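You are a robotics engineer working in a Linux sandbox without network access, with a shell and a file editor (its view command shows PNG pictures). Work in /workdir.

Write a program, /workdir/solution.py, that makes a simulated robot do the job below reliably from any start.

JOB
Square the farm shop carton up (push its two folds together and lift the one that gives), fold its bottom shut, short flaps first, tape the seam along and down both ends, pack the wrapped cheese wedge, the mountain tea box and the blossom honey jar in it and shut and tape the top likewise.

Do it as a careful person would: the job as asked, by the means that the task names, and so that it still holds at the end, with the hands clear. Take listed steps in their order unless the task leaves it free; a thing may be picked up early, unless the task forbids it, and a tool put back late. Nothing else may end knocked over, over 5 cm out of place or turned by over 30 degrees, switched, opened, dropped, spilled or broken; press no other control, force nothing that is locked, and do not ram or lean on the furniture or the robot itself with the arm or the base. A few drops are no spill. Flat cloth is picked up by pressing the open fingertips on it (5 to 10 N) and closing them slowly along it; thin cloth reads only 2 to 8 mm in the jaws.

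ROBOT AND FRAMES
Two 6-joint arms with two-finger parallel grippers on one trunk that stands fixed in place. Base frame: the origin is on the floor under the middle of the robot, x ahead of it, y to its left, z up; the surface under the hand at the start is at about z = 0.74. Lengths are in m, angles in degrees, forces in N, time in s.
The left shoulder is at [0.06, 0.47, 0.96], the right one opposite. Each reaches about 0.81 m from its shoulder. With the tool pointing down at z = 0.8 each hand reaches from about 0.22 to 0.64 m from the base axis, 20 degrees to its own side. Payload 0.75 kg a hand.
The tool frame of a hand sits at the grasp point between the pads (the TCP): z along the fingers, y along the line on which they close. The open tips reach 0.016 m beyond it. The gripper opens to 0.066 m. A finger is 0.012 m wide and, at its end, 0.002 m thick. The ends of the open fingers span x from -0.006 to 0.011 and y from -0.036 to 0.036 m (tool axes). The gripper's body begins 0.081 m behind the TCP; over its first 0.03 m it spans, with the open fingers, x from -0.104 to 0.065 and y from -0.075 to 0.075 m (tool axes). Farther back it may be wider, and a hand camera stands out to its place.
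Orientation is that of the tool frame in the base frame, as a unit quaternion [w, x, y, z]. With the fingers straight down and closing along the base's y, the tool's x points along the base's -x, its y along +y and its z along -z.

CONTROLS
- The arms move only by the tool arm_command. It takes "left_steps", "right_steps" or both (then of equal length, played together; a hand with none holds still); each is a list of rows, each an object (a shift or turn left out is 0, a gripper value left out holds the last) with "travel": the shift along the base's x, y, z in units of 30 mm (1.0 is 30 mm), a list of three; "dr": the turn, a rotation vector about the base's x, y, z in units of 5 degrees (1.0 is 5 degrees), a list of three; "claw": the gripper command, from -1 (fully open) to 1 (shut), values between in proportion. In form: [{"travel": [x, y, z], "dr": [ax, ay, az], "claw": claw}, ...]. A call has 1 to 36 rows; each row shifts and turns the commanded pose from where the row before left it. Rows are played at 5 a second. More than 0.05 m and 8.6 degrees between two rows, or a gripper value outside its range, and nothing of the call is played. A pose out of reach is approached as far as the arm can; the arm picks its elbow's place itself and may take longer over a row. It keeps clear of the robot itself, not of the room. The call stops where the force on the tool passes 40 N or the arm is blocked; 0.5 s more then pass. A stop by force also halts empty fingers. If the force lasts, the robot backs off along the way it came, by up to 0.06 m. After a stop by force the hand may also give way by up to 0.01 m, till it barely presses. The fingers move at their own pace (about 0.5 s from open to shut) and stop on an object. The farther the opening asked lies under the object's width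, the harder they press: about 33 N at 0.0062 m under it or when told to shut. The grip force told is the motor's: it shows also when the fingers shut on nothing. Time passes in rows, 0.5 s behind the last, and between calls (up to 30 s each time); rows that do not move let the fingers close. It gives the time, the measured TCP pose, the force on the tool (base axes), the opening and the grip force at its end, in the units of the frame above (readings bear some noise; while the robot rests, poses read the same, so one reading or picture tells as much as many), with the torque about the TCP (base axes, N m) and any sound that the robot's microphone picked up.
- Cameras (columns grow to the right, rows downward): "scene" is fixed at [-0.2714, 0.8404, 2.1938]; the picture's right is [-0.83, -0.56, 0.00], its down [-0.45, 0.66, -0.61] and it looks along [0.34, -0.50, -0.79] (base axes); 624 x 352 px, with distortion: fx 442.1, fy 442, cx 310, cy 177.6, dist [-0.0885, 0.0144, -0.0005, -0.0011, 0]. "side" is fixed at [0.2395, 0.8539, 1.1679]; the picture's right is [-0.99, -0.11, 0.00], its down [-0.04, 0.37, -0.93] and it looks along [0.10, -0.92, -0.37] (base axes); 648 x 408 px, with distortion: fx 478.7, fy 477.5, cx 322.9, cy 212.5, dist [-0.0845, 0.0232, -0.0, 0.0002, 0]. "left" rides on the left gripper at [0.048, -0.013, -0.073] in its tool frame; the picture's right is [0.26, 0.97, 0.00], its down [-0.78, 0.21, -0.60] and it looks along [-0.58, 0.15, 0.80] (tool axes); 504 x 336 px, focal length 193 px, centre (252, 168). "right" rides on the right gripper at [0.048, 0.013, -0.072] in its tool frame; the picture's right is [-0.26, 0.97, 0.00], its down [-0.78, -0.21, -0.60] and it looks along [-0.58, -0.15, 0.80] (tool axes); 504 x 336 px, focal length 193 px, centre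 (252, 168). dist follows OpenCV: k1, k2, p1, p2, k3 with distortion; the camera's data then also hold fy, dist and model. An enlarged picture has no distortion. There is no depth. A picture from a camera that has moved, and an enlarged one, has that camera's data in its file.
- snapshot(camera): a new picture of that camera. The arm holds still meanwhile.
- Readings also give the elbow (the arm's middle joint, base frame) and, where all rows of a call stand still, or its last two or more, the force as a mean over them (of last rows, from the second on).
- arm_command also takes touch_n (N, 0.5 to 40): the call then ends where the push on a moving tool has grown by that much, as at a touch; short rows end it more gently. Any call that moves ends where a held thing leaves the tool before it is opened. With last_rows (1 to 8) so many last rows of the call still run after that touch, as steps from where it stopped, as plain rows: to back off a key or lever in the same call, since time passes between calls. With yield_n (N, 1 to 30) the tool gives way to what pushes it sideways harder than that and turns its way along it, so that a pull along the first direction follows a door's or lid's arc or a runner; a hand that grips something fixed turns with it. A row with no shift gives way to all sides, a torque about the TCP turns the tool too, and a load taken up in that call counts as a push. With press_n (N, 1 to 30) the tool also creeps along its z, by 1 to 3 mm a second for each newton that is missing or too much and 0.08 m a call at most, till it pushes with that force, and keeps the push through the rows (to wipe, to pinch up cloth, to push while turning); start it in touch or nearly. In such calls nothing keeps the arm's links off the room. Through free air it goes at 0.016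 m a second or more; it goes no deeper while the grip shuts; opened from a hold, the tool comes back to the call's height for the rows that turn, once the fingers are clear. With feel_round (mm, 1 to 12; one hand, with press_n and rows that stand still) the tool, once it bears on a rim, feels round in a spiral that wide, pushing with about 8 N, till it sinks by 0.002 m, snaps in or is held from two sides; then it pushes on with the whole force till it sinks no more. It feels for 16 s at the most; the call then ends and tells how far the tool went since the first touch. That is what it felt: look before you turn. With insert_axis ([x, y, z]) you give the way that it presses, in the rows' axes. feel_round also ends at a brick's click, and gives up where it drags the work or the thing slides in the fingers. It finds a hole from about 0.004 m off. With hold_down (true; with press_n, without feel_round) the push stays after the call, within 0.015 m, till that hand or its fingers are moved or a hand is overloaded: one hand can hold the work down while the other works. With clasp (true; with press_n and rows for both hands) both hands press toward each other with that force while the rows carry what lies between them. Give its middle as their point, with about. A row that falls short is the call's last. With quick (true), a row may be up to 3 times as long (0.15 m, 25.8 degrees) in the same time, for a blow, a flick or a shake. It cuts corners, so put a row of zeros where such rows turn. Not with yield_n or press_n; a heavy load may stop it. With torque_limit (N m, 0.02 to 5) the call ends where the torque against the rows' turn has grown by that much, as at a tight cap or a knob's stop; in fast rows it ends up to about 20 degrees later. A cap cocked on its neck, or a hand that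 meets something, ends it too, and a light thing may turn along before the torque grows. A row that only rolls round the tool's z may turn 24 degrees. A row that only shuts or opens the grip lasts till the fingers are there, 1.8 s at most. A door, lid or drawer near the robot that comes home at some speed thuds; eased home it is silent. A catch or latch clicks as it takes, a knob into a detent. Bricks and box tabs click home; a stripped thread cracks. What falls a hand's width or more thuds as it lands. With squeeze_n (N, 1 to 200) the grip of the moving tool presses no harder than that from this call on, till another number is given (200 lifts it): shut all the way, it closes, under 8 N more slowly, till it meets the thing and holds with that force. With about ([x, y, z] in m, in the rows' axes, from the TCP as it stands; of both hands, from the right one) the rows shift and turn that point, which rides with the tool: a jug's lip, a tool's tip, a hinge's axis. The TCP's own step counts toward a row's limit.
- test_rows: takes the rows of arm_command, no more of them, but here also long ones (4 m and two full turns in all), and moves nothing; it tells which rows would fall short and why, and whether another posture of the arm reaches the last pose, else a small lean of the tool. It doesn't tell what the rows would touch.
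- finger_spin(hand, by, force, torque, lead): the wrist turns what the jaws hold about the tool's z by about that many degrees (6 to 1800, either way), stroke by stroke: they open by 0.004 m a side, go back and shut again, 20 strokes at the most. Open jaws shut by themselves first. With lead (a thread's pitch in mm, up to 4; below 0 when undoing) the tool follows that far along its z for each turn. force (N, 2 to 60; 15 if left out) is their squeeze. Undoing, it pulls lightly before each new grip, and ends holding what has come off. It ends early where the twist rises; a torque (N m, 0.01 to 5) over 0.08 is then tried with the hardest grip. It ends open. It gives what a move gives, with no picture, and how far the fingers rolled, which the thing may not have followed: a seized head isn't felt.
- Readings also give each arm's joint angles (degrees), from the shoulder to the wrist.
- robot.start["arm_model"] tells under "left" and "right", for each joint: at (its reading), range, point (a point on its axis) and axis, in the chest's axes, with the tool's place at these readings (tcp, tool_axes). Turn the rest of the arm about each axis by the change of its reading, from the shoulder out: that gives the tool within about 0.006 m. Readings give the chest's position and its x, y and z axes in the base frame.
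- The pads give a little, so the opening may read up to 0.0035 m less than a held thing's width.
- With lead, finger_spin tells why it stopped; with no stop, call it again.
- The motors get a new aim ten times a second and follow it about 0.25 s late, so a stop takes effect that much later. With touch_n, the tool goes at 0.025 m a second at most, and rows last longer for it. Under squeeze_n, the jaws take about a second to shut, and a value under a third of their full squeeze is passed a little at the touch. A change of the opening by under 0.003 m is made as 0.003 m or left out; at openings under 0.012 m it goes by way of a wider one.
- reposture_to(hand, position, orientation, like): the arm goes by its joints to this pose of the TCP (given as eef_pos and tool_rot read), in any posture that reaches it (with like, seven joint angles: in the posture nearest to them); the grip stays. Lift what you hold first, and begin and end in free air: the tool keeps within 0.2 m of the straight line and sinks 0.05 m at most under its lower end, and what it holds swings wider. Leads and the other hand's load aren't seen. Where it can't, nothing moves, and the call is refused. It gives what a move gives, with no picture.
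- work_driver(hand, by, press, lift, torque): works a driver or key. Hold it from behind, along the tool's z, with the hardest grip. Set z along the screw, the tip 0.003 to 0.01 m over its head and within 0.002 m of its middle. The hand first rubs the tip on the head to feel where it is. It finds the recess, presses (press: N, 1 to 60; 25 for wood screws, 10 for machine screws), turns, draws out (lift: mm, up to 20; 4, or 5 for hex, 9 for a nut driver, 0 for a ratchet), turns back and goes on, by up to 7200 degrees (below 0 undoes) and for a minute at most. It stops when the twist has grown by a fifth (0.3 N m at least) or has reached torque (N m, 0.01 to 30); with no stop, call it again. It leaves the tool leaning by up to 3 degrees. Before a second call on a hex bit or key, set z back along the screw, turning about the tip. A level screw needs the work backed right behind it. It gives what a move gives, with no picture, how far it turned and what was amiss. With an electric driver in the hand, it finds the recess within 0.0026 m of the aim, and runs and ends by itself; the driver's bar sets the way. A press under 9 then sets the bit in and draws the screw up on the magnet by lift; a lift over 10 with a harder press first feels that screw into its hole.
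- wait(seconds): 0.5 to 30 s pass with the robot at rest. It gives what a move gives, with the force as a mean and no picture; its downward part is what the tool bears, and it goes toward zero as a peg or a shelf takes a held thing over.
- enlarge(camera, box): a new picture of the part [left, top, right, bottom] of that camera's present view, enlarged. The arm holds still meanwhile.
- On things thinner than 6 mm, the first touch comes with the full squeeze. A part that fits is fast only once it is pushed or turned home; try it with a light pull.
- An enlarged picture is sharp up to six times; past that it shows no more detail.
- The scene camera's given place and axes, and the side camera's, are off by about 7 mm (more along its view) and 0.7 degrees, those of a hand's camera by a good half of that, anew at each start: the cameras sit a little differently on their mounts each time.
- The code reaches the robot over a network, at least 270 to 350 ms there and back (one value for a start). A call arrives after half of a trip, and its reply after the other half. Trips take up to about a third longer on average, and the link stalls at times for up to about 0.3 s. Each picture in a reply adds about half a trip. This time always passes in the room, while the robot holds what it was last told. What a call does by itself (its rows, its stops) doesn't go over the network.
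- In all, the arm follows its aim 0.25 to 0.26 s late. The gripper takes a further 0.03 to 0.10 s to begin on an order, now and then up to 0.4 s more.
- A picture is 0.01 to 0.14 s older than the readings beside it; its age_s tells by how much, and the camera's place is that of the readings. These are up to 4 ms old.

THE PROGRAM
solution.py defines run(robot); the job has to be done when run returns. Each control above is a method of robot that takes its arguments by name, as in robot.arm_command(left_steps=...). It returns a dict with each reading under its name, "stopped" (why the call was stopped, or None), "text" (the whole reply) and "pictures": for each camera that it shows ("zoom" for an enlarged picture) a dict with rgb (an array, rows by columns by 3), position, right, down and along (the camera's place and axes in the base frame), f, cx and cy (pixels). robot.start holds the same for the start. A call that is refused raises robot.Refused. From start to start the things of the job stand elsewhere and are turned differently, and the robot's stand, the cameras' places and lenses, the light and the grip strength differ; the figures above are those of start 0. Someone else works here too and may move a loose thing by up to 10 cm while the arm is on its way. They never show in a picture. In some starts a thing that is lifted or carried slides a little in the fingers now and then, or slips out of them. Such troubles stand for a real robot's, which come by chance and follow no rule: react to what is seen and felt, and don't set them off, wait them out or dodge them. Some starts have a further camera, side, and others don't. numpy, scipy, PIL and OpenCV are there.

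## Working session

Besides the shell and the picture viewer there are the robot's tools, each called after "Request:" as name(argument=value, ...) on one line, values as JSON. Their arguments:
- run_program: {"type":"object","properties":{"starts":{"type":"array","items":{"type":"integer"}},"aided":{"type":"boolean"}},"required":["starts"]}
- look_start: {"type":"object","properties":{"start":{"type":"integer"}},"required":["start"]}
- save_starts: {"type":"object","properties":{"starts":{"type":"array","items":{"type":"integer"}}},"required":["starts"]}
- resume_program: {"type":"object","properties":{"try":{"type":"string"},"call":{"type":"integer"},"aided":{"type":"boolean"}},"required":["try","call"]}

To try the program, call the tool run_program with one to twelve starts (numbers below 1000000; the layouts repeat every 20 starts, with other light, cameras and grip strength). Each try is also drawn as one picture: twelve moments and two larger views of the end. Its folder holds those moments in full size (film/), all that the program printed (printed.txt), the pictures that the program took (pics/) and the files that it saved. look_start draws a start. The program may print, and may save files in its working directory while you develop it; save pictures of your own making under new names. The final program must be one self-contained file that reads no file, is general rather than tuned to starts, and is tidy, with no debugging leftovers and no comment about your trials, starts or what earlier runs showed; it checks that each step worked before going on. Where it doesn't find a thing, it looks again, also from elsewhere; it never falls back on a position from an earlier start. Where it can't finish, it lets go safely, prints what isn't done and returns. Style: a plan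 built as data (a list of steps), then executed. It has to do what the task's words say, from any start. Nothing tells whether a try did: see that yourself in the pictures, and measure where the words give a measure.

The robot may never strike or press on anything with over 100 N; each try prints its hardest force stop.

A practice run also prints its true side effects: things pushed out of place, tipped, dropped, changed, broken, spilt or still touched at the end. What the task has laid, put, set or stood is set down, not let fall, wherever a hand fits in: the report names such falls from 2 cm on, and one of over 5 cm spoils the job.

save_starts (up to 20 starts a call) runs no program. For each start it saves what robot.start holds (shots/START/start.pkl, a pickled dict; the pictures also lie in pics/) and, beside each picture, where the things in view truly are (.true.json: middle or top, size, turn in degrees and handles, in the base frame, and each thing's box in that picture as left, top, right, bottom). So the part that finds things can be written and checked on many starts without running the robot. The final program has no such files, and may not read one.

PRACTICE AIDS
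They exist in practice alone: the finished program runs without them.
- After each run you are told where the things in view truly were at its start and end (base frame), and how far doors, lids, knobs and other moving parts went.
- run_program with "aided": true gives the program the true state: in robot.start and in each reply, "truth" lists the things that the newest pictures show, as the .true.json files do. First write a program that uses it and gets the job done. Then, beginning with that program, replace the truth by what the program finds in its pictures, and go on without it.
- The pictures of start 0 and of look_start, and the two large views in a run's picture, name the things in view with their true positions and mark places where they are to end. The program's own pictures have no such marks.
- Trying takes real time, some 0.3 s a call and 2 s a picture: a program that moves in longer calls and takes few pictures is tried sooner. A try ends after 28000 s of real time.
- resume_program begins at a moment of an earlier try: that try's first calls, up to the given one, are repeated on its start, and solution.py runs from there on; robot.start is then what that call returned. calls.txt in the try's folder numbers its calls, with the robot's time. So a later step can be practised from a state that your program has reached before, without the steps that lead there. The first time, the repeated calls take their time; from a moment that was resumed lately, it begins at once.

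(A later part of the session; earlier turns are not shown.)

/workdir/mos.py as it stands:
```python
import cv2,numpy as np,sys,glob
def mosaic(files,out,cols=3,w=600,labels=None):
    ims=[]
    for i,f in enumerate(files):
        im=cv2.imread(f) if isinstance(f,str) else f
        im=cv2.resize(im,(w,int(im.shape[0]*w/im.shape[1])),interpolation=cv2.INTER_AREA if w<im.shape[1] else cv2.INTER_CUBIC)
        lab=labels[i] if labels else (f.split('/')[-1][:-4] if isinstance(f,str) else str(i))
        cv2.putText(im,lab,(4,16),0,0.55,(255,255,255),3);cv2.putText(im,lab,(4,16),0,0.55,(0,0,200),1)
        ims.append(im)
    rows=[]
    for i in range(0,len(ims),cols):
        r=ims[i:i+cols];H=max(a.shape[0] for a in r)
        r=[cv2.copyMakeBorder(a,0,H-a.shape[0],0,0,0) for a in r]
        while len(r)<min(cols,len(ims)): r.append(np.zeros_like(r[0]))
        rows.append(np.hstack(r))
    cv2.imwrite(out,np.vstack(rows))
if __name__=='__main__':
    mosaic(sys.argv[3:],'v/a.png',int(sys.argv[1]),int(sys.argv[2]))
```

View /workdir/v/a.png

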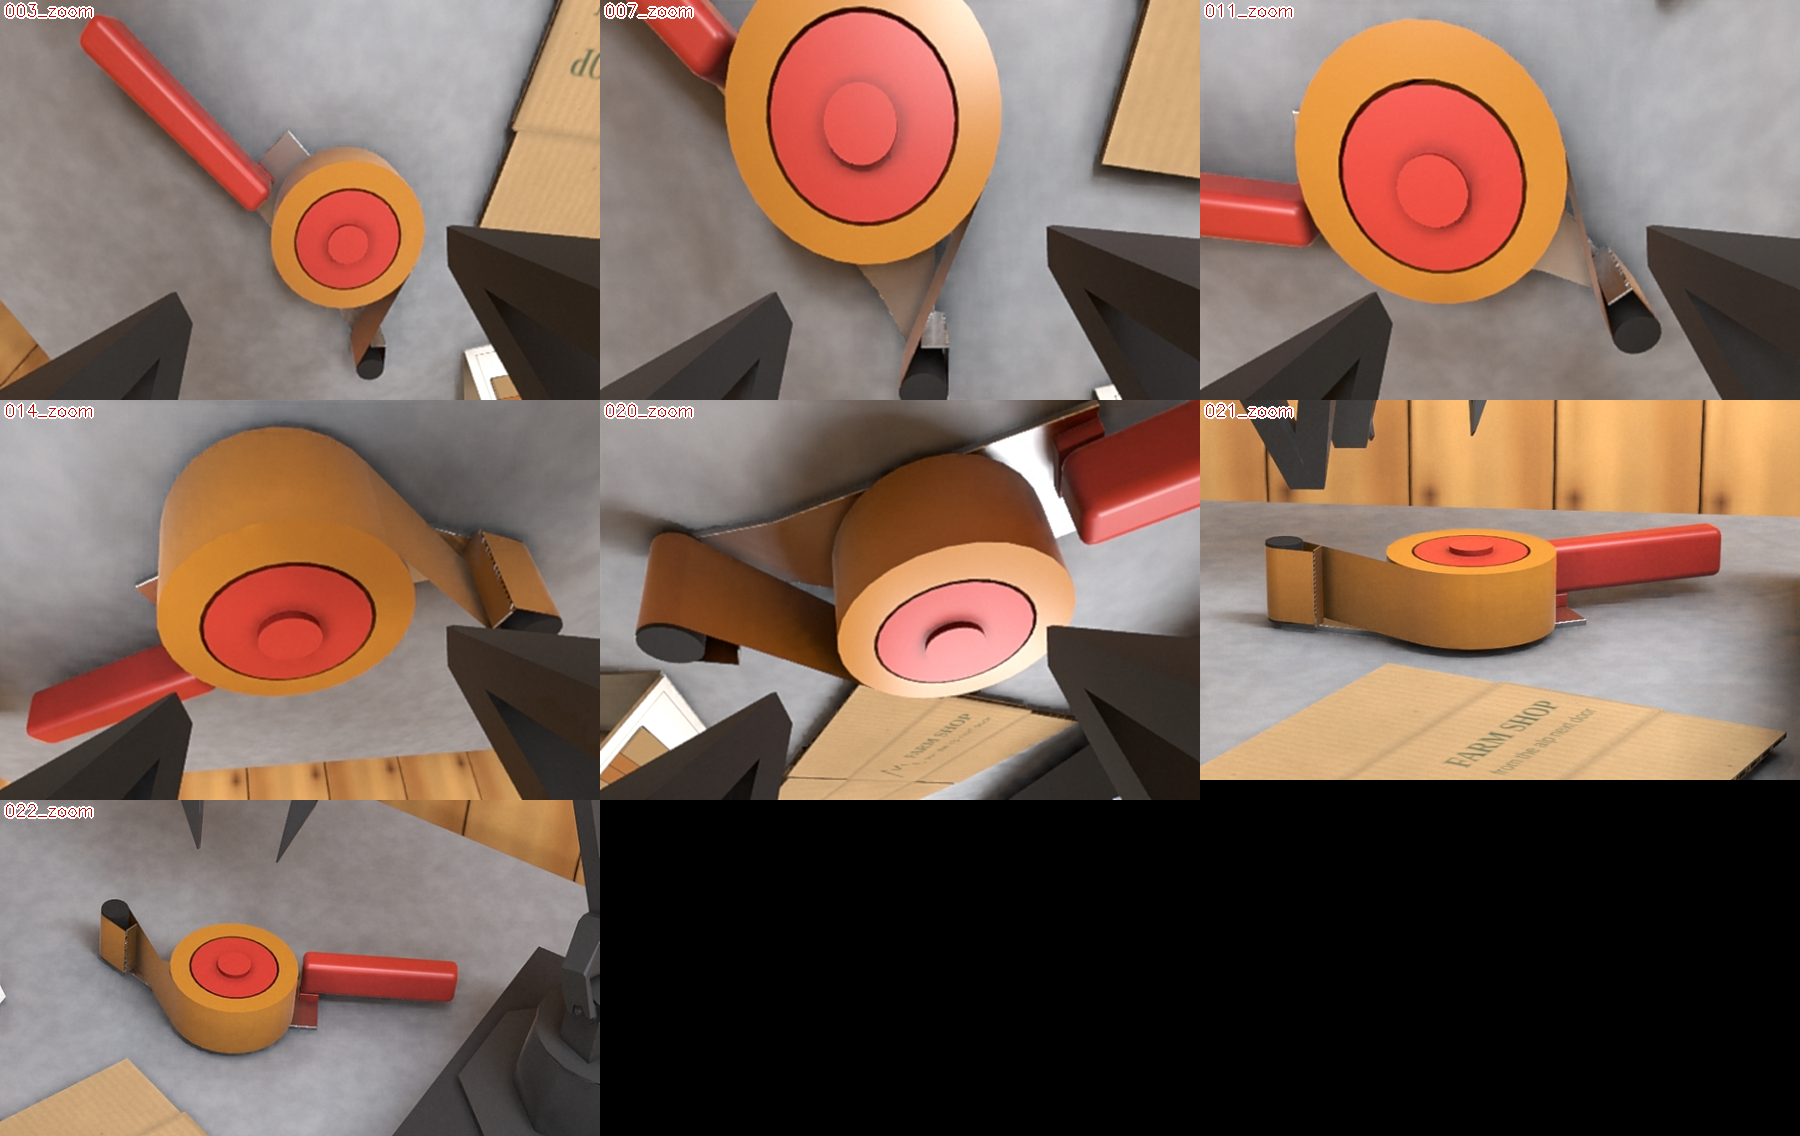

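```bash
cd /workdir; cat > dev.py <<'EOF'
import pickle, cv2, numpy as np, json, glob
from scipy.spatial.transform import Rotation as Ro
from mos import mosaic
def load(s):
    d=pickle.load(open(f'shots/{s}/start.pkl','rb')); T={}
    for f in glob.glob(f'shots/{s}/pics/*.true.json'):
        for t in json.load(open(f))['things']: T[t['name']]=t
    return d,T
def loadpic(f):
    c=json.load(open(f[:-4]+'.json'))
    c={k:(np.array(v) if isinstance(v,list) else v) for k,v in c.items()}
    c['rgb']=cv2.imread(f)[:,:,::-1].copy(); return c
def proj(c,P):
    P=np.atleast_2d(P)-c['position']; X=P@np.array([c['right'],c['down'],c['along']]).T
    x=X[:,0]/X[:,2];y=X[:,1]/X[:,2]
    if 'dist' in c:
        k1,k2,p1,p2,k3=c['dist'];r=x*x+y*y;k=1+k1*r+k2*r*r+k3*r**3
        x,y=x*k+2*p1*x*y+p2*(r+2*x*x),y*k+p1*(r+2*y*y)+2*p2*x*y
    return np.c_[c['f']*x+c['cx'],c.get('fy',c['f'])*y+c['cy']]
def ray(c,uv):
    x=(uv[0]-c['cx'])/c['f'];y=(uv[1]-c['cy'])/c.get('fy',c['f'])
    if 'dist' in c:
        x,y=cv2.undistortPoints(np.array([[[x,y]]],float),np.eye(3),np.array(c['dist'],float))[0,0]
    d=x*np.array(c['right'])+y*np.array(c['down'])+np.array(c['along']); return d/np.linalg.norm(d)
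def hit(c,uv,z):
    d=ray(c,uv); return c['position']+d*(z-c['position'][2])/d[2]
def draw(im,c,P,col=(0,255,0),sc=1,closed=True):
    q=(proj(c,P)+0.5)*sc-0.5
    cv2.polylines(im,[np.int32(np.clip(q,-1e4,1e4)*16)],closed,col,1,cv2.LINE_AA,4)
EOF
python3 - <<'EOF'
from dev import *
ims=[]
for s in (0,2,7,10,18,19):
    d,T=load(s); t=T['farm shop carton']; a=np.radians(t['yaw']); u=np.array([np.cos(a),np.sin(a),0]); v=np.array([-u[1],u[0],0]); o=np.array(t['centre']);o[2]=0.752
    for cam in ('right',):
        c=d['pictures'][cam]; im=cv2.resize(c['rgb'][:,:,::-1],None,fx=2,fy=2)
        for (u0,u1) in ((-0.11,0.04),(0.04,0.26)):
            for h in (0.0505,0.125): draw(im,c,[o+u*u0+v*h,o+u*u1+v*h,o+u*u1-v*h,o+u*u0-v*h],sc=2)
        ims.append(im[:450])
mosaic(ims,'v/a.png',2,900)
EOF
```

```text
(no output)
```

View /workdir/v/a.png

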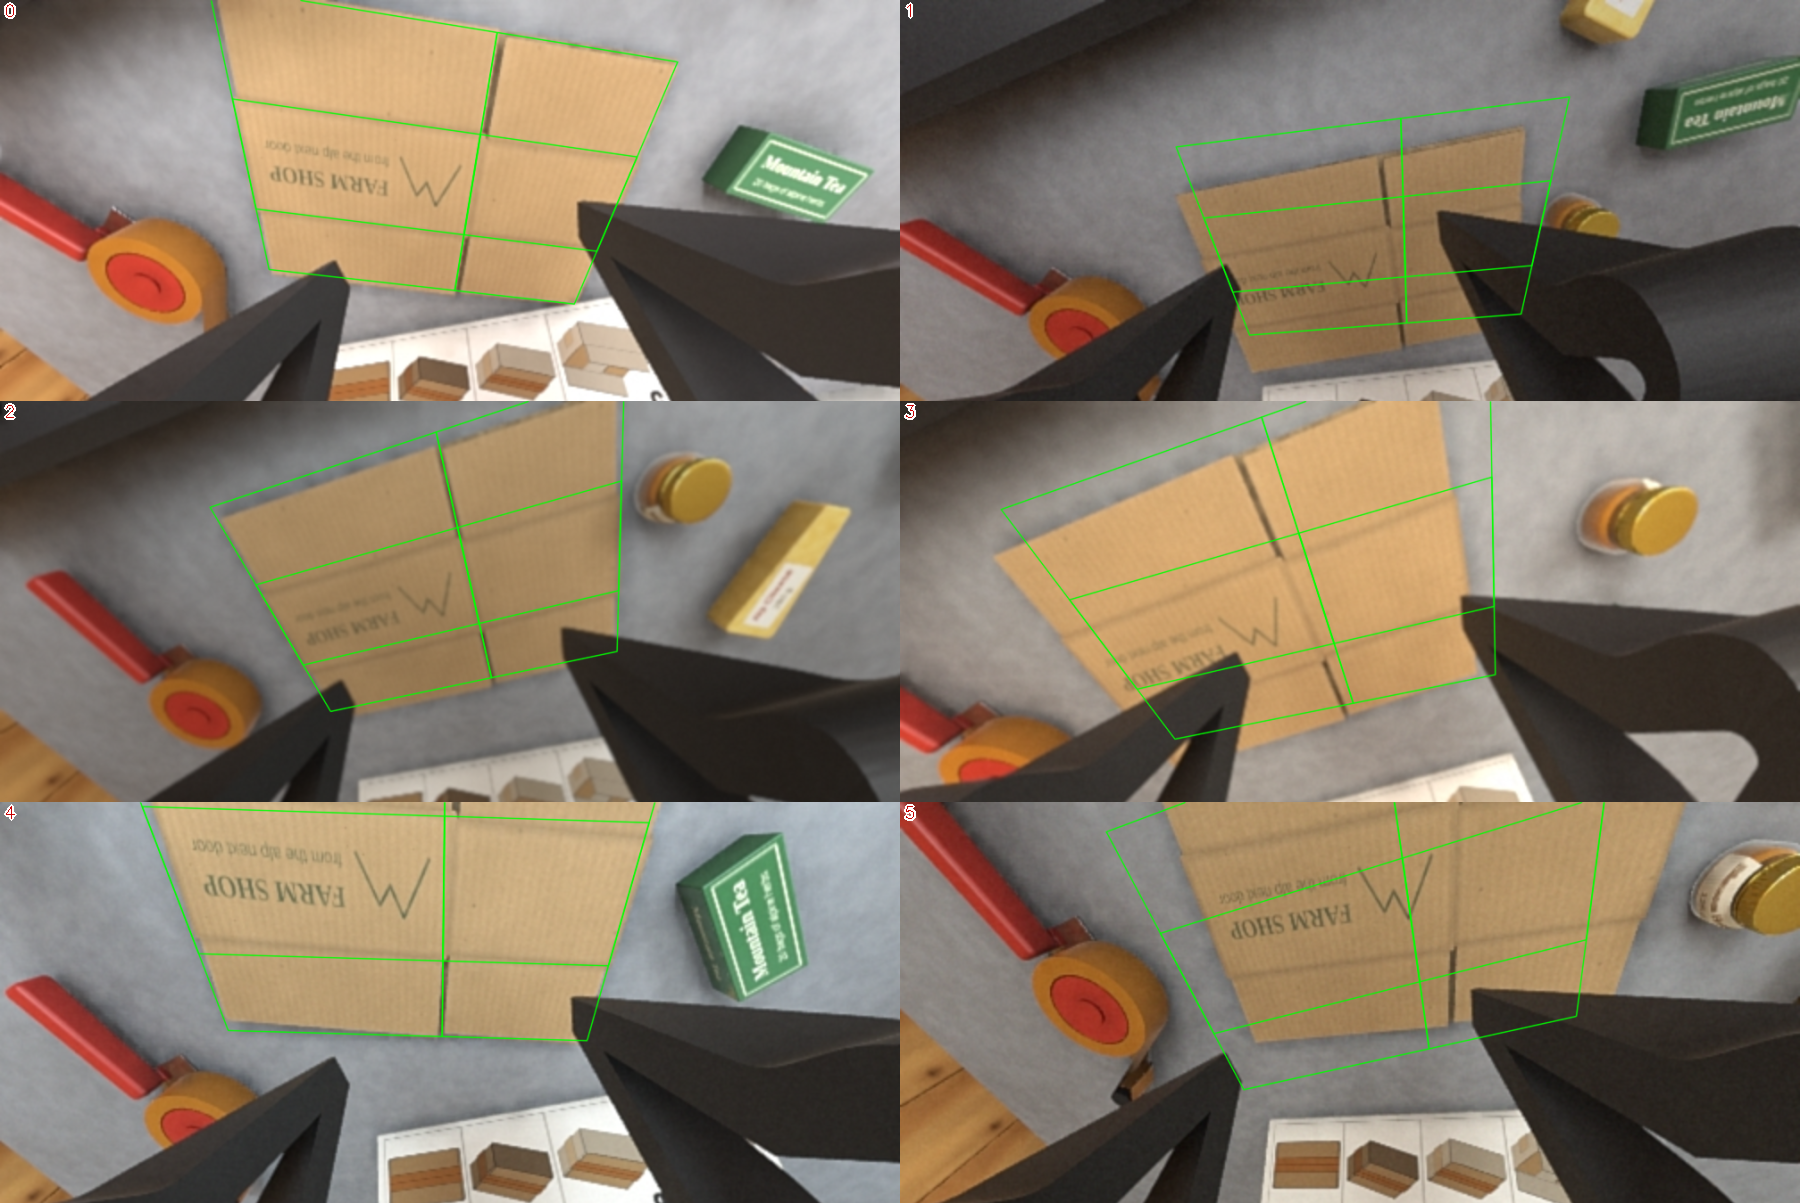

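```bash
cd /workdir; mkdir -p x; cat > x/kin.py <<'EOF'
import numpy as np, cv2, json, pickle
from scipy.spatial.transform import Rotation as Ro
def q2R(q): return Ro.from_quat([q[1],q[2],q[3],q[0]]).as_matrix()
def R2q(R):
    q=Ro.from_matrix(R).as_quat(); return [q[3],q[0],q[1],q[2]]
def rv(v): return Ro.from_rotvec(np.radians(v)).as_matrix()
def logR(R): return np.degrees(Ro.from_matrix(R).as_rotvec())
def Rx(a):
    a=np.radians(a);c,s=np.cos(a),np.sin(a); return np.array([[1,0,0],[0,c,-s],[0,s,c]])
def Ry(a):
    a=np.radians(a);c,s=np.cos(a),np.sin(a); return np.array([[c,0,s],[0,1,0],[-s,0,c]])
def Rz(a):
    a=np.radians(a);c,s=np.cos(a),np.sin(a); return np.array([[c,-s,0],[s,c,0],[0,0,1]])
DOWN=np.diag([-1.,1,-1])
SH={'left':np.array([0.06,0.47,0.96]),'right':np.array([0.06,-0.47,0.96])}
SG={'left':np.array([-1,1,1,-1,1,-1.]),'right':np.ones(6)}
RT=Ry(90)
UP=np.array([0.0596,0,0.3]); FORE=0.3; HAND=0.1997
LIM=np.array([[-175,175],[-104,70],[2,178],[-175,175],[-105,126],[-175,175]],float)
def joints(r,h): return np.delete(np.array(r[h+'_joint angles'],float),2)*SG[h]
def fk(h,q,full=False):
    A=Rz(q[0]); B=A@Ry(q[1]); e=SH[h]+B@UP; C=B@Ry(q[2]-90); w=e+C[:,0]*FORE
    D=C@Rx(q[3]); E=D@Ry(q[4]); F=E@Rx(q[5]); p=w+E[:,0]*HAND
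    if full: return p,F@RT,np.array([SH[h],SH[h],e,w,w,w]),np.array([[0,0,1],A[:,1],A[:,1],C[:,0],D[:,1],E[:,0]])
    return p,F@RT
def ik(h,p,R,near=None):
    w=p-R[:,2]*HAND-SH[h]; q1=np.degrees(np.arctan2(w[1],w[0])); r=np.hypot(w[0],w[1]); d=np.linalg.norm(w); a=np.linalg.norm(UP)
    c=(a*a+d*d-FORE**2)/(2*a*d)
    if c>1: return None
    lean=np.degrees(np.arctan2(r,w[2])-np.arccos(c)); q2=lean-np.degrees(np.arctan2(UP[0],UP[2]))
    f=np.array([r,w[2]])-a*np.array([np.sin(np.radians(lean)),np.cos(np.radians(lean))])
    pitch=np.degrees(np.arctan2(-f[1],f[0])); q3=pitch+90-q2
    M=(Rz(q1)@Ry(pitch)).T@R@RT.T
    q5=np.degrees(np.arccos(np.clip(M[0,0],-1,1))); q4=np.degrees(np.arctan2(M[1,0],-M[2,0])); q6=np.degrees(np.arctan2(M[0,1],M[0,2]))
    wrap=lambda x:(x+180)%360-180
    s=[np.array([q1,q2,q3,q4,q5,q6]),np.array([q1,q2,q3,wrap(q4+180),-q5,wrap(q6+180)])]
    if near is None: return s[0]
    return min(s,key=lambda x:np.abs(x-near).sum())
EOF
python3 - <<'EOF'
import sys; sys.path.insert(0,'/workdir/x'); sys.path.insert(0,'/workdir')
from kin import *
from dev import load
np.set_printoptions(precision=4,suppress=True,linewidth=150)
for s in range(0,20,3):
    d,T=load(s)
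    for h in ('left','right'):
        q=np.delete(np.array(d['arm_model'][h]['at']),2)*SG[h]
        p,R=fk(h,q); R0=q2R(d[h+'_tool_rot']); c=d['pictures'][h]
        Rc=np.array([c['right'],c['down'],c['along']]).T
        print(s,h,p-d[h+'_eef_pos'],logR(R@R0.T).round(2),(ik(h,p,R)-q).round(2), R.T@(c['position']-p), logR(R.T@Rc).round(2))
EOF
```

```text
0 left [-0.0001 -0.0002  0.0001] [0.   0.09 0.03] [ 0.  0.  0.  0. -0.  0.] [ 0.048  -0.0122 -0.0723] [-31.2  -24.02  72.44]
0 right [-0.      0.     -0.0001] [0.03 0.07 0.01] [ 0. -0. -0. -0.  0. -0.] [ 0.0489  0.0124 -0.0725] [-25.71 -33.42 100.89]
3 left [-0.0001  0.0001  0.    ] [-0.04  0.01 -0.07] [ 0. -0.  0.  0.  0.  0.] [ 0.0483 -0.0125 -0.0722] [-31.28 -24.18  72.47]
3 right [-0.0001  0.0002 -0.    ] [-0.07  0.03  0.  ] [ 0. -0.  0. -0. -0.  0.] [ 0.0486  0.0121 -0.0725] [-25.84 -33.55 100.93]
6 left [-0.     -0.0001  0.0001] [ 0.04 -0.   -0.07] [ 0. -0.  0. -0.  0.  0.] [ 0.0478 -0.0126 -0.0722] [-31.06 -24.03  72.35]
6 right [0.     0.0001 0.    ] [-0.03  0.08  0.09] [ 0. -0.  0. -0.  0.  0.] [ 0.0488  0.013  -0.0726] [-25.61 -33.46 100.79]
9 left [-0.0001  0.0001  0.0002] [-0.02  0.11  0.02] [-0.  0. -0.  0.  0.  0.] [ 0.0488 -0.0125 -0.0723] [-31.22 -24.05  72.4 ]
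9 right [-0.     -0.0002  0.0001] [ 0.05  0.   -0.  ] [ 0. -0.  0.  0.  0.  0.] [ 0.0483  0.0123 -0.0725] [-25.74 -33.43 100.84]
12 left [-0.0003  0.0001  0.    ] [0.01 0.13 0.  ] [-0. -0.  0. -0. -0. -0.] [ 0.0479 -0.0125 -0.0723] [-31.17 -23.98  72.3 ]
12 right [-0.     -0.0001 -0.0001] [-0.05  0.08  0.01] [ 0.  0.  0. -0.  0.  0.] [ 0.0488  0.0126 -0.0723] [-25.69 -33.4  100.75]
15 left [ 0.0001 -0.     -0.0001] [-0.06  0.13 -0.03] [-0. -0.  0.  0. -0. -0.] [ 0.0482 -0.0121 -0.0723] [-31.26 -24.07  72.4 ]
15 right [-0.0002  0.0001 -0.0002] [0.06 0.07 0.05] [ 0.  0. -0. -0.  0.  0.] [ 0.0489  0.0125 -0.0723] [-25.8  -33.46 100.87]
18 left [ 0.0001 -0.0001 -0.0001] [-0.03  0.01  0.02] [ 0.  0. -0.  0.  0.  0.] [ 0.0486 -0.0131 -0.0721] [-31.28 -23.9   72.33]
18 right [0.     0.0001 0.0002] [-0.04  0.04  0.  ] [ 0. -0.  0. -0.  0.  0.] [ 0.0478  0.0131 -0.0724] [-25.78 -33.32 100.78]
```

```bash
cd /workdir; cat > x/e1.py <<'EOF'
def run(robot):
    np.set_printoptions(precision=4,suppress=True,linewidth=150)
    S={'r':robot.start}; LOG=[]
    def pose(h): return np.array(S['r'][h+'_eef_pos']), q2R(S['r'][h+'_tool_rot'])
    def move(h,p,R,claw=None):
        p0,R0=pose(h); d=np.array(p)-p0; w=logR(R@R0.T)
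        n=int(max(np.linalg.norm(d)/0.035,np.linalg.norm(w)/8,1))+1
        rows=[{'travel':list(d/n/0.03),'dr':list(w/n/5)} for i in range(n)]+[{},{}]
        S['r']=robot.arm_command(**{h+'_steps':rows})
        p1,R1=pose(h)
        return p1-p,logR(R1@R.T)
    t=[t for t in robot.start['truth'] if t['name']=='farm shop carton'][0]
    a=np.radians(t['yaw']); u=np.array([np.cos(a),np.sin(a),0]); c=np.array(t['centre'])+u*0.075
    # controller test
    for i in range(4):
        S['r']=robot.arm_command(right_steps=[{}]); print('zero',pose('right')[0],S['r']['right_wrist_force'])
    for i in range(8):
        S['r']=robot.arm_command(right_steps=[{'travel':[0,0,-0.001/0.03]}]); print('-1mm',pose('right')[0],S['r']['right_wrist_force'])
    for i in range(8):
        S['r']=robot.arm_command(right_steps=[{'travel':[0,0.001/0.03,0]}]); print('y+1mm',pose('right')[0],S['r']['right_wrist_force'])
    rng=np.random.default_rng(1)
    for h,o in (('right','left'),('left','right')):
        sg=1 if o=='left' else -1
        move(o,[0.35,sg*0.4,1.05],DOWN)
        cam=np.array([0.048,-0.013*(1 if h=='left' else -1),-0.072]); al=np.array([0,0.1*(1 if h=='left' else -1),1.0])+[-0.2,0,0]; al/=np.linalg.norm(al)
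        k=0
        while k<36:
            R=Rz(rng.uniform(-70,70)+(20 if h=='right' else -50))@Rx(rng.uniform(-25,25))@Ry(rng.uniform(-45,15))@DOWN
            p=c-R@al*rng.uniform(0.24,0.4)-R@cam
            q=ik(h,p,R)
            if q is None or (q<LIM[:,0]+10).any() or (q>LIM[:,1]-10).any() or q[2]<25 or q[4]<20 or abs(q[3])>80 or p[2]<0.88 or p[0]>0.42 or p[0]<0.22: continue
            if np.linalg.norm(logR(R@pose(h)[1].T))>70: continue
            e=move(h,p,R); k+=1
            r=robot.snapshot(camera=h)
            LOG.append(dict(h=h,qc=q,q=joints(S['r'],h),p=pose(h)[0],R=pose(h)[1],F=S['r'][h+'_wrist_force'],M=S['r'][h+'_moment'],pic=r['pictures'][h]))
        move(h,[0.35,-sg*0.4,1.05],DOWN)
    pickle.dump((t,LOG),open('cal.pkl','wb'))
EOF
cat x/kin.py x/e1.py > solution.py
```

```text
(no output)
```

Request:
run_program(starts=[10,19,7], aided=true)

```text
start 10: the program ran to its end; ended at 231 s after 168 calls; force stops 0; side effects: none; picture: runs/004_start10/film.png
truly, at the start (base frame, m): farm shop carton middle [0.375, -0.125, 0.742], turned -90.0 degrees; wrapped cheese wedge middle [0.377, 0.276, 0.76], turned -153.0 degrees; farm shop carton inside top [0.33, -0.125, 0.818], turned -90.0 degrees; mountain tea box middle [0.527, 0.107, 0.76], turned -171.0 degrees; blossom honey jar middle [0.384, 0.109, 0.771], turned -175.0 degrees; farm shop carton left bottom flap middle [0.29, -0.09, 0.748], turned to 0.0 degrees (shut 90.0, open 0.0); farm shop carton left wall middle [0.375, -0.09, 0.748], turned to 2.0 degrees (shut 90.0, open 0.0); farm shop carton front bottom flap middle [0.286, -0.125, 0.742], turned to 0.0 degrees (shut 90.0, open 0.0); farm shop carton left top flap middle [0.46, -0.09, 0.748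], turned to 0.0 degrees (shut 90.0, open 0.0); farm shop carton front top flap middle [0.464, -0.125, 0.742], turned to 0.0 degrees (shut 90.0, open 0.0); farm shop carton back bottom flap middle [0.286, -0.275, 0.751], turned to 0.0 degrees (shut 90.0, open 0.0); farm shop carton back wall middle [0.375, -0.275, 0.751], turned to 178.0 degrees (shut 90.0, open 0.0); farm shop carton right bottom flap middle [0.29, -0.31, 0.744], turned to -0.0 degrees (shut 90.0, open 0.0); farm shop carton right wall middle [0.375, -0.31, 0.744], turned to 2.0 degrees (shut 90.0, open 0.0); farm shop carton back top flap middle [0.464, -0.275, 0.751], turned to 0.0 degrees (shut 90.0, open 0.0); farm shop carton right top flap middle [0.46, -0.31, 0.744], turned to -0.0 degrees (shut 90.0, open 0.0)
truly, at the end (base frame, m): farm shop carton middle [0.375, -0.125, 0.742], turned -90.0 degrees; wrapped cheese wedge middle [0.377, 0.276, 0.76], turned -153.0 degrees; farm shop carton inside top [0.33, -0.125, 0.818], turned -90.0 degrees; mountain tea box middle [0.527, 0.107, 0.76], turned -171.0 degrees; blossom honey jar middle [0.384, 0.109, 0.771], turned -175.0 degrees; red tape gun middle [0.394, -0.536, 0.769], turned 10.0 degrees; farm shop carton right wall middle [0.375, -0.31, 0.744], turned to 2.0 degrees (shut 90.0, open 0.0); farm shop carton right bottom flap middle [0.29, -0.31, 0.744], turned to -0.0 degrees (shut 90.0, open 0.0); farm shop carton back wall middle [0.375, -0.275, 0.751], turned to 178.0 degrees (shut 90.0, open 0.0); farm shop carton back bottom flap middle [0.286, -0.275, 0.751], turned to 0.0 degrees (shut 90.0, open 0.0); farm shop carton right top flap middle [0.46, -0.31, 0.744], turned to -0.0 degrees (shut 90.0, open 0.0); farm shop carton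 back top flap middle [0.464, -0.275, 0.751], turned to 0.0 degrees (shut 90.0, open 0.0); farm shop carton front bottom flap middle [0.286, -0.125, 0.742], turned to 0.0 degrees (shut 90.0, open 0.0); farm shop carton front top flap middle [0.464, -0.125, 0.742], turned to 0.0 degrees (shut 90.0, open 0.0); farm shop carton left wall middle [0.375, -0.09, 0.748], turned to 2.0 degrees (shut 90.0, open 0.0); farm shop carton left bottom flap middle [0.29, -0.09, 0.748], turned to 0.0 degrees (shut 90.0, open 0.0)
truly, parts that move: farm shop carton left bottom flap turns from 90 (shut) to 0 (open) degrees: 0 at the start, 0 to 0 on the way, 0 at the end; farm shop carton left wall turns from 90 (shut) to 0 (open) degrees: 2 at the start, 2 to 2 on the way, 2 at the end; farm shop carton front bottom flap turns from 90 (shut) to 0 (open) degrees: 0 at the start, 0 to 0 on the way, 0 at the end; farm shop carton left top flap turns from 90 (shut) to 0 (open) degrees: 0 at the start, 0 to 0 on the way, 0 at the end; farm shop carton front top flap turns from 90 (shut) to 0 (open) degrees: 0 at the start, 0 to 0 on the way, 0 at the end; farm shop carton back bottom flap turns from 90 (shut) to 0 (open) degrees: 0 at the start, 0 to 0 on the way, 0 at the end; farm shop carton back wall turns from 90 (shut) to 0 (open) degrees: 178 at the start, 178 to 178 on the way, 178 at the end; farm shop carton right bottom flap turns from 90 (shut) to 0 (open) degrees: -0 at the start, -0 to -0 on the way, -0 at the end
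zero [ 0.3314 -0.1204  0.9813] [-2.6, -3.3, -2.0]
zero [ 0.3314 -0.1204  0.9814] [-2.6, -3.4, -1.8]
zero [ 0.3315 -0.1204  0.9815] [-2.4, -3.6, -0.7]
zero [ 0.3315 -0.1203  0.9815] [-1.8, -2.7, -1.7]
-1mm [ 0.3315 -0.1203  0.9815] [0.6, 1.7, 1.0]
-1mm [ 0.3316 -0.1203  0.9814] [3.1, 4.1, 2.8]
-1mm [ 0.3315 -0.1202  0.9801] [3.1, 4.2, 3.0]
-1mm [ 0.3314 -0.1203  0.9797] [3.0, 4.0, 2.9]
-1mm [ 0.3315 -0.1207  0.9784] [2.9, 3.5, 2.7]
-1mm [ 0.3311 -0.1208  0.9772] [3.5, 3.7, 1.7]
-1mm [ 0.3311 -0.1209  0.9771] [2.3, 4.2, 2.5]
-1mm [ 0.3313 -0.1206  0.977 ] [-0.5, 2.0, 2.8]
y+1mm [ 0.3313 -0.1206  0.9768] [-0.6, -1.3, 1.7]
y+1mm [ 0.3313 -0.1206  0.9767] [-3.3, -4.6, 0.5]
y+1mm [ 0.3311 -0.12    0.9756] [-5.3, -6.8, -0.3]
y+1mm [ 0.3318 -0.1191  0.9752] [-5.8, -7.5, -1.9]
y+1mm [ 0.3314 -0.1176  0.9747] [-5.6, -8.3, -3.1]
y+1mm [ 0.3327 -0.1155  0.9758] [-6.0, -8.7, -3.3]
y+1mm [ 0.3328 -0.1154  0.9758] [-2.4, -4.7, -0.3]
y+1mm [ 0.3324 -0.1149  0.9743] [-4.8, -6.8, -1.8]

start 19: the program ran to its end; ended at 232 s after 168 calls; force stops 0; side effects: none; picture: runs/004_start19/film.png
truly, at the start (base frame, m): farm shop carton middle [0.375, -0.125, 0.742], turned -90.0 degrees; wrapped cheese wedge middle [0.48, 0.161, 0.76], turned -16.0 degrees; farm shop carton inside top [0.33, -0.125, 0.818], turned -90.0 degrees; mountain tea box middle [0.572, 0.04, 0.76], turned -99.0 degrees; blossom honey jar middle [0.405, 0.04, 0.771], turned 22.0 degrees; farm shop carton back wall middle [0.375, -0.275, 0.751], turned to 178.0 degrees (shut 90.0, open 0.0); farm shop carton back bottom flap middle [0.286, -0.275, 0.751], turned to 0.0 degrees (shut 90.0, open 0.0); farm shop carton back top flap middle [0.464, -0.275, 0.751], turned to 0.0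 degrees (shut 90.0, open 0.0); farm shop carton left wall middle [0.375, -0.09, 0.748], turned to 2.0 degrees (shut 90.0, open 0.0); farm shop carton front bottom flap middle [0.286, -0.125, 0.742], turned to 0.0 degrees (shut 90.0, open 0.0); farm shop carton front top flap middle [0.464, -0.125, 0.742], turned to 0.0 degrees (shut 90.0, open 0.0); farm shop carton left bottom flap middle [0.29, -0.09, 0.748], turned to 0.0 degrees (shut 90.0, open 0.0); farm shop carton left top flap middle [0.46, -0.09, 0.748], turned to 0.0 degrees (shut 90.0, open 0.0); red tape gun middle [0.394, -0.536, 0.769], turned 10.0 degrees; leaflet middle [0.729, -0.2, 0.873], turned -90.0 degrees
truly, at the end (base frame, m): farm shop carton middle [0.375, -0.125, 0.742], turned -90.0 degrees; wrapped cheese wedge middle [0.48, 0.161, 0.76], turned -16.0 degrees; farm shop carton inside top [0.33, -0.125, 0.818], turned -90.0 degrees; mountain tea box middle [0.572, 0.04, 0.76], turned -99.0 degrees; blossom honey jar middle [0.405, 0.04, 0.771], turned 22.0 degrees; red tape gun middle [0.394, -0.536, 0.769], turned 10.0 degrees; farm shop carton back wall middle [0.375, -0.275, 0.751], turned to 178.0 degrees (shut 90.0, open 0.0); farm shop carton back bottom flap middle [0.286, -0.275, 0.751], turned to 0.0 degrees (shut 90.0, open 0.0); farm shop carton back top flap middle [0.464, -0.275, 0.751], turned to 0.0 degrees (shut 90.0, open 0.0); farm shop carton front bottom flap middle [0.286, -0.125, 0.742], turned to 0.0 degrees (shut 90.0, open 0.0); farm shop carton front top flap middle [0.464, -0.125, 0.742], turned to 0.0 degrees (shut 90.0, open 0.0); farm shop carton left wall middle [0.375, -0.09, 0.748], turned to 2.0 degrees (shut 90.0, open 0.0); farm shop carton left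 bottom flap middle [0.29, -0.09, 0.748], turned to 0.0 degrees (shut 90.0, open 0.0)
truly, parts that move: farm shop carton back wall turns from 90 (shut) to 0 (open) degrees: 178 at the start, 178 to 178 on the way, 178 at the end; farm shop carton back bottom flap turns from 90 (shut) to 0 (open) degrees: 0 at the start, 0 to 0 on the way, 0 at the end; farm shop carton back top flap turns from 90 (shut) to 0 (open) degrees: 0 at the start, 0 to 0 on the way, 0 at the end; farm shop carton left wall turns from 90 (shut) to 0 (open) degrees: 2 at the start, 2 to 2 on the way, 2 at the end; farm shop carton front bottom flap turns from 90 (shut) to 0 (open) degrees: 0 at the start, 0 to 0 on the way, 0 at the end; farm shop carton front top flap turns from 90 (shut) to 0 (open) degrees: 0 at the start, 0 to 0 on the way, 0 at the end; farm shop carton left bottom flap turns from 90 (shut) to 0 (open) degrees: 0 at the start, 0 to 0 on the way, 0 at the end; farm shop carton left top flap turns from 90 (shut) to 0 (open) degrees: 0 at the start, 0 to 0 on the way, 0 at the end
zero [ 0.3582 -0.2128  1.0181] [-0.5, -0.3, -0.3]
zero [ 0.3582 -0.2128  1.0181] [-0.2, -0.3, 0.0]
zero [ 0.3582 -0.2128  1.0181] [0.1, -0.3, -0.6]
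zero [ 0.3582 -0.2128  1.0181] [-0.2, 0.0, -0.4]
-1mm [ 0.3582 -0.2128  1.0181] [0.6, 0.2, 1.7]
-1mm [ 0.3586 -0.2125  1.018 ] [2.3, 2.7, 2.2]
-1mm [ 0.3586 -0.2126  1.0166] [5.1, 3.3, 2.6]
-1mm [ 0.3589 -0.2122  1.0161] [3.5, 3.6, 3.5]
-1mm [ 0.3589 -0.2121  1.0156] [2.0, 1.5, 3.8]
-1mm [ 0.3589 -0.2124  1.0141] [3.1, 2.3, 3.5]
-1mm [ 0.3588 -0.2125  1.0138] [0.3, 0.4, 1.9]
-1mm [ 0.3586 -0.2127  1.012 ] [4.1, 3.1, 3.7]
y+1mm [ 0.3585 -0.2127  1.0118] [-2.2, -1.8, 0.3]
y+1mm [ 0.3585 -0.2127  1.0118] [-1.3, -1.4, 0.1]
y+1mm [ 0.3578 -0.2118  1.0119] [-3.1, -3.8, -0.1]
y+1mm [ 0.3577 -0.2116  1.0119] [-4.7, -5.2, -1.3]
y+1mm [ 0.3574 -0.2108  1.0108] [-7.4, -5.5, -3.2]
y+1mm [ 0.3578 -0.2091  1.0109] [-6.4, -6.6, -3.0]
y+1mm [ 0.358  -0.2086  1.0109] [-6.7, -6.2, -3.2]
y+1mm [ 0.3581 -0.2078  1.0106] [-6.6, -6.6, -3.3]

start 7: the program ran to its end; ended at 243 s after 168 calls; force stops 0; side effects: none; picture: runs/004_start7/film.png
truly, at the start (base frame, m): farm shop carton middle [0.375, -0.125, 0.742], turned -90.0 degrees; wrapped cheese wedge middle [0.433, 0.128, 0.76], turned 156.0 degrees; farm shop carton inside top [0.33, -0.125, 0.818], turned -90.0 degrees; mountain tea box middle [0.33, 0.269, 0.76], turned 179.0 degrees; blossom honey jar middle [0.332, 0.026, 0.771], turned 93.0 degrees; farm shop carton left bottom flap middle [0.29, -0.09, 0.748], turned to 0.0 degrees (shut 90.0, open 0.0); farm shop carton front bottom flap middle [0.286, -0.125, 0.742], turned to 0.0 degrees (shut 90.0, open 0.0); farm shop carton left wall middle [0.375, -0.09, 0.748], turned to 2.0 degrees (shut 90.0, open 0.0); farm shop carton back bottom flap middle [0.286, -0.275, 0.751], turned to 0.0 degrees (shut 90.0, open 0.0); farm shop carton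 back wall middle [0.375, -0.275, 0.751], turned to 178.0 degrees (shut 90.0, open 0.0); farm shop carton right bottom flap middle [0.29, -0.31, 0.744], turned to -0.0 degrees (shut 90.0, open 0.0); farm shop carton right wall middle [0.375, -0.31, 0.744], turned to 2.0 degrees (shut 90.0, open 0.0); farm shop carton left top flap middle [0.46, -0.09, 0.748], turned to 0.0 degrees (shut 90.0, open 0.0); farm shop carton front top flap middle [0.464, -0.125, 0.742], turned to 0.0 degrees (shut 90.0, open 0.0); farm shop carton back top flap middle [0.464, -0.275, 0.751], turned to 0.0 degrees (shut 90.0, open 0.0); farm shop carton right top flap middle [0.46, -0.31, 0.744], turned to -0.0 degrees (shut 90.0, open 0.0)
truly, at the end (base frame, m): farm shop carton middle [0.375, -0.125, 0.742], turned -90.0 degrees; wrapped cheese wedge middle [0.433, 0.128, 0.76], turned 156.0 degrees; farm shop carton inside top [0.33, -0.125, 0.818], turned -90.0 degrees; mountain tea box middle [0.33, 0.269, 0.76], turned 179.0 degrees; blossom honey jar middle [0.332, 0.026, 0.771], turned 93.0 degrees; red tape gun middle [0.394, -0.536, 0.769], turned 10.0 degrees; farm shop carton right wall middle [0.375, -0.31, 0.744], turned to 2.0 degrees (shut 90.0, open 0.0); farm shop carton right bottom flap middle [0.29, -0.31, 0.744], turned to -0.0 degrees (shut 90.0, open 0.0); farm shop carton back wall middle [0.375, -0.275, 0.751], turned to 178.0 degrees (shut 90.0, open 0.0); farm shop carton back bottom flap middle [0.286, -0.275, 0.751], turned to 0.0 degrees (shut 90.0, open 0.0); farm shop carton right top flap middle [0.46, -0.31, 0.744], turned to -0.0 degrees (shut 90.0, open 0.0); farm shop carton back top flap middle [0.464, -0.275, 0.751], turned to 0.0 degrees (shut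 90.0, open 0.0); farm shop carton front bottom flap middle [0.286, -0.125, 0.742], turned to 0.0 degrees (shut 90.0, open 0.0); farm shop carton front top flap middle [0.464, -0.125, 0.742], turned to 0.0 degrees (shut 90.0, open 0.0); farm shop carton left wall middle [0.375, -0.09, 0.748], turned to 2.0 degrees (shut 90.0, open 0.0); farm shop carton left bottom flap middle [0.29, -0.09, 0.748], turned to 0.0 degrees (shut 90.0, open 0.0)
truly, parts that move: farm shop carton left bottom flap turns from 90 (shut) to 0 (open) degrees: 0 at the start, 0 to 0 on the way, 0 at the end; farm shop carton front bottom flap turns from 90 (shut) to 0 (open) degrees: 0 at the start, 0 to 0 on the way, 0 at the end; farm shop carton left wall turns from 90 (shut) to 0 (open) degrees: 2 at the start, 2 to 2 on the way, 2 at the end; farm shop carton back bottom flap turns from 90 (shut) to 0 (open) degrees: 0 at the start, 0 to 0 on the way, 0 at the end; farm shop carton back wall turns from 90 (shut) to 0 (open) degrees: 178 at the start, 178 to 178 on the way, 178 at the end; farm shop carton right bottom flap turns from 90 (shut) to 0 (open) degrees: -0 at the start, -0 to -0 on the way, -0 at the end; farm shop carton right wall turns from 90 (shut) to 0 (open) degrees: 2 at the start, 2 to 2 on the way, 2 at the end; farm shop carton left top flap turns from 90 (shut) to 0 (open) degrees: 0 at the start, 0 to 0 on the way, 0 at the end
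zero [ 0.3128 -0.1648  1.0439] [-0.1, -1.3, -1.5]
zero [ 0.3128 -0.1648  1.044 ] [-0.5, -2.1, -0.3]
zero [ 0.3128 -0.1647  1.044 ] [0.3, -0.7, 0.3]
zero [ 0.3128 -0.1647  1.044 ] [-0.2, -1.5, -0.4]
-1mm [ 0.3128 -0.1647  1.044 ] [1.3, 0.4, 2.1]
-1mm [ 0.3132 -0.1643  1.044 ] [3.9, 3.9, 4.1]
-1mm [ 0.3132 -0.1641  1.0428] [3.3, 4.3, 4.5]
-1mm [ 0.3133 -0.164   1.042 ] [4.0, 4.2, 4.2]
-1mm [ 0.3134 -0.1642  1.0411] [2.2, 3.9, 4.5]
-1mm [ 0.3132 -0.1644  1.04  ] [3.6, 4.6, 4.0]
-1mm [ 0.313  -0.1643  1.0391] [3.7, 4.1, 3.4]
-1mm [ 0.3131 -0.1643  1.038 ] [3.3, 3.4, 3.4]
y+1mm [ 0.313  -0.1644  1.0379] [0.6, 0.5, 0.9]
y+1mm [ 0.3127 -0.1641  1.0378] [-1.3, -1.6, 0.6]
y+1mm [ 0.3123 -0.1637  1.0377] [-4.0, -4.9, -1.8]
y+1mm [ 0.3124 -0.1635  1.0372] [-3.9, -5.9, -1.5]
y+1mm [ 0.3118 -0.1623  1.0366] [-4.9, -8.0, -4.9]
y+1mm [ 0.3125 -0.1619  1.0362] [-5.4, -7.4, -4.9]
y+1mm [ 0.3121 -0.1607  1.0365] [-6.1, -8.0, -4.8]
y+1mm [ 0.3117 -0.1595  1.0361] [-6.4, -7.5, -4.3]
```

```bash
cd /workdir
cat > cal1.py <<'EOF'
import sys; sys.path.insert(0,'x')
from kin import *
from dev import *
from scipy.optimize import least_squares
from scipy.ndimage import map_coordinates
def warm(rgb):
    f=cv2.GaussianBlur(rgb.astype(np.float32),(0,0),0.6); return (f[...,0]-f[...,2])
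def flat_edges(t):
    a=np.radians(t['yaw']); u=np.array([np.cos(a),np.sin(a),0]); v=np.array([-u[1],u[0],0]); o=np.array(t['centre']);o[2]=0
    P=lambda a,b,z:o+u*a+v*b+[0,0,z]
    return P
def fitpose(pic,P,dims=(-0.110,0.258,0.1265,0.1195)):
    u0,u1,hl,hs=dims
    rgb=pic['rgb'];W=warm(rgb); f=rgb.astype(np.float32); ch=(f[...,0]-f[...,2])/(f[...,0]+f[...,2]+10)
    hsv=cv2.cvtColor(rgb,cv2.COLOR_RGB2HSV)
    m=((ch>0.17)&(ch<0.5)&(hsv[...,0]>=10)&(hsv[...,0]<=20)).astype(np.float32); dark=cv2.dilate((f.max(2)<70).astype(np.uint8),np.ones((5,5)))>0
    R0=np.array([pic['right'],pic['down'],pic['along']]).T
    def cam(x):
        R=rv(x[:3])@R0; c=dict(pic); c.update(position=pic['position']+x[3:6]/100,right=R[:,0],down=R[:,1],along=R[:,2]); return c
    S=[];N=[]
    def seg(A,B,n,out):
        for s in (np.arange(n)+0.5)/n: S.append(A+(B-A)*s); N.append(out)
    U=P(1,0,0)-P(0,0,0);V=P(0,1,0)-P(0,0,0)
    for s in (1,-1):
        seg(P(0.05,s*hl,0.7525),P(0.25,s*hl,0.7525),20,V*s)
        seg(P(u0,s*0.058,0.747),P(u0,s*0.115,0.747),7,-U); seg(P(u1-0.003,s*0.058,0.7525),P(u1-0.003,s*0.12,0.7525),7,U)
        seg(P(-0.10,s*hl,0.7435),P(0.03,s*hl,0.7435),12,V*s)
    S=np.array(S);N=np.array(N)
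    def samp(im,q): return map_coordinates(im,[q[...,1],q[...,0]],order=1,mode='nearest')
    best=None; ms=cv2.GaussianBlur(m,(0,0),2)
    for a in np.arange(-10,10.1,1):
        for b in np.arange(-10,10.1,1):
            x=np.r_[R0@[a,b,0],0,0,0];c=cam(x)
            sc=(samp(ms,proj(c,S-N*0.015))-samp(ms,proj(c,S+N*0.015))).sum()
            if best is None or sc>best[0]: best=(sc,x)
    x=best[1]
    for r in (14,10,6,3,3):
        c=cam(x); q=proj(c,S); T=np.cross(N,[0,0,1]); t=proj(c,S+T*0.001)-q; n=np.c_[t[:,1],-t[:,0]]; n/=np.linalg.norm(n,axis=1)[:,None]
        n*=np.sign(((proj(c,S+N*0.001)-q)*n).sum(1))[:,None]
        k=np.arange(-r-1,r+1.01,0.25); Q=q[:,None]+k[None,:,None]*n[:,None]
        pr=samp(W,Q); g=pr[:,:-8]-pr[:,8:]; kk=k[4:-4]; i=g.argmax(1); 
        wgt=np.clip(g-0.6*g.max(1)[:,None],0,None)*(np.abs(kk[None]-kk[i][:,None])<2); off=(wgt*kk).sum(1)/(wgt.sum(1)+1e-9)
        e=q+n*off[:,None]
        ok=(g.max(1)>12)&(e[:,0]>2)&(e[:,0]<501)&(e[:,1]>2)&(e[:,1]<333)&(samp(dark.astype(np.float32),e+n*1)<0.1)&(samp(m,e-n*3)>0.5)
        fun=lambda x:np.r_[((proj(cam(x),S)-e)*n).sum(1)[ok],x[3:]*0.1]
        sol=least_squares(fun,x,loss='soft_l1',f_scale=0.5 if r<7 else 2); x=sol.x
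    res=sol.fun[:-3]
    return cam(x),x,np.median(np.abs(res)),ok,(S,n,e,ok),np.sqrt(np.diag(np.linalg.inv(sol.jac.T@sol.jac+1e-9*np.eye(6))))*0.5
if __name__=='__main__':
  np.set_printoptions(precision=2,suppress=True,linewidth=150)
  for s in (10,19,7):
    t,LOG=pickle.load(open(f'runs/004_start{s}/cal.pkl','rb')); P=flat_edges(t); ims=[]
    for L in LOG:
        c,x,r,ok,obs,sd=fitpose(L['pic'],P); L.update(cam=c,x=x,res=r,obs=obs,sd=sd)
        im=L['pic']['rgb'][:,:,::-1].copy()
        draw(im,c,[P(-0.11,0.1265,0.745),P(0.255,0.1265,0.7525),P(0.255,-0.1265,0.7525),P(-0.11,-0.1265,0.745)]); ims.append(im)
    print(s,np.array([L['res'] for L in LOG]))
    pickle.dump((t,LOG),open(f'v/cal{s}.pkl','wb'))
    if s==10: mosaic(ims[::5],'v/a.png',5,380)
EOF
time python3 cal1.py
```

```text
10 [0.06 0.13 0.13 0.09 0.19 0.07 0.09 0.08 0.21 0.13 0.16 0.12 0.21 0.33 0.63 0.11 0.07 0.07 0.06 0.18 0.12 0.06 0.11 0.06 0.12 0.05 0.08 0.17 0.19
 0.08 0.08 0.05 0.07 0.21 0.11 0.14 0.1  0.19 0.05 0.08 0.11 0.07 0.08 0.14 0.09 0.08 0.12 0.1  0.06 0.19 0.1  0.08 0.09 0.04 0.12 0.14 0.13 0.04
 0.13 0.07 0.14 0.08 0.14 0.14 0.1  0.2  0.07 0.07 0.03 0.09 0.08 0.05]
19 [0.04 0.   0.15 0.13 0.33 0.07 0.09 0.09 0.25 0.09 0.09 0.1  0.17 0.16 0.29 0.09 0.04 0.16 0.06 0.09 0.17 0.05 0.18 0.09 0.11 0.09 0.05 0.16 0.19
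 0.07  nan 0.08 0.1  0.21 0.11 0.17 0.24 0.12 0.06 0.06 0.09 0.11 0.1  0.18 0.07 0.12 0.08 0.07 0.1  0.22 0.11 0.19 0.07 0.06 0.12 0.23 0.14 0.04
 0.11 0.04 0.09 0.08 0.07 0.14 0.13 0.19 0.15 0.07 0.08 0.07 0.08 0.08]
7 [0.06 0.1  0.14 0.13 0.17 0.07 0.08 0.09 0.21 0.15 0.11 0.12 0.18 0.08 0.19 0.13 0.05 0.12 0.06 0.18 0.1  0.05 0.11 0.06 0.14 0.07 0.08 0.21 0.18
 0.08 0.06 0.08 0.12 0.2  0.12 0.16 0.16 0.13 0.1  0.09 0.12 0.1  0.11 0.11 0.05 0.12 0.15 0.07 0.07 0.17 0.13 0.16 0.1  0.05 0.09 0.18 0.19 0.04
 0.18 0.07 0.1  0.14 0.08 0.14 0.11 0.25 0.13 0.07 0.11 0.06 0.05 0.05]
numpy/_core/fromnumeric.py:3860: RuntimeWarning: Mean of empty slice.
  return _methods._mean(a, axis=axis, dtype=dtype,
numpy/_core/_methods.py:144: RuntimeWarning: invalid value encountered in scalar divide
  ret = ret.dtype.type(ret / rcount)

real	0m13.828s
user	0m13.408s
sys	0m0.439s
```

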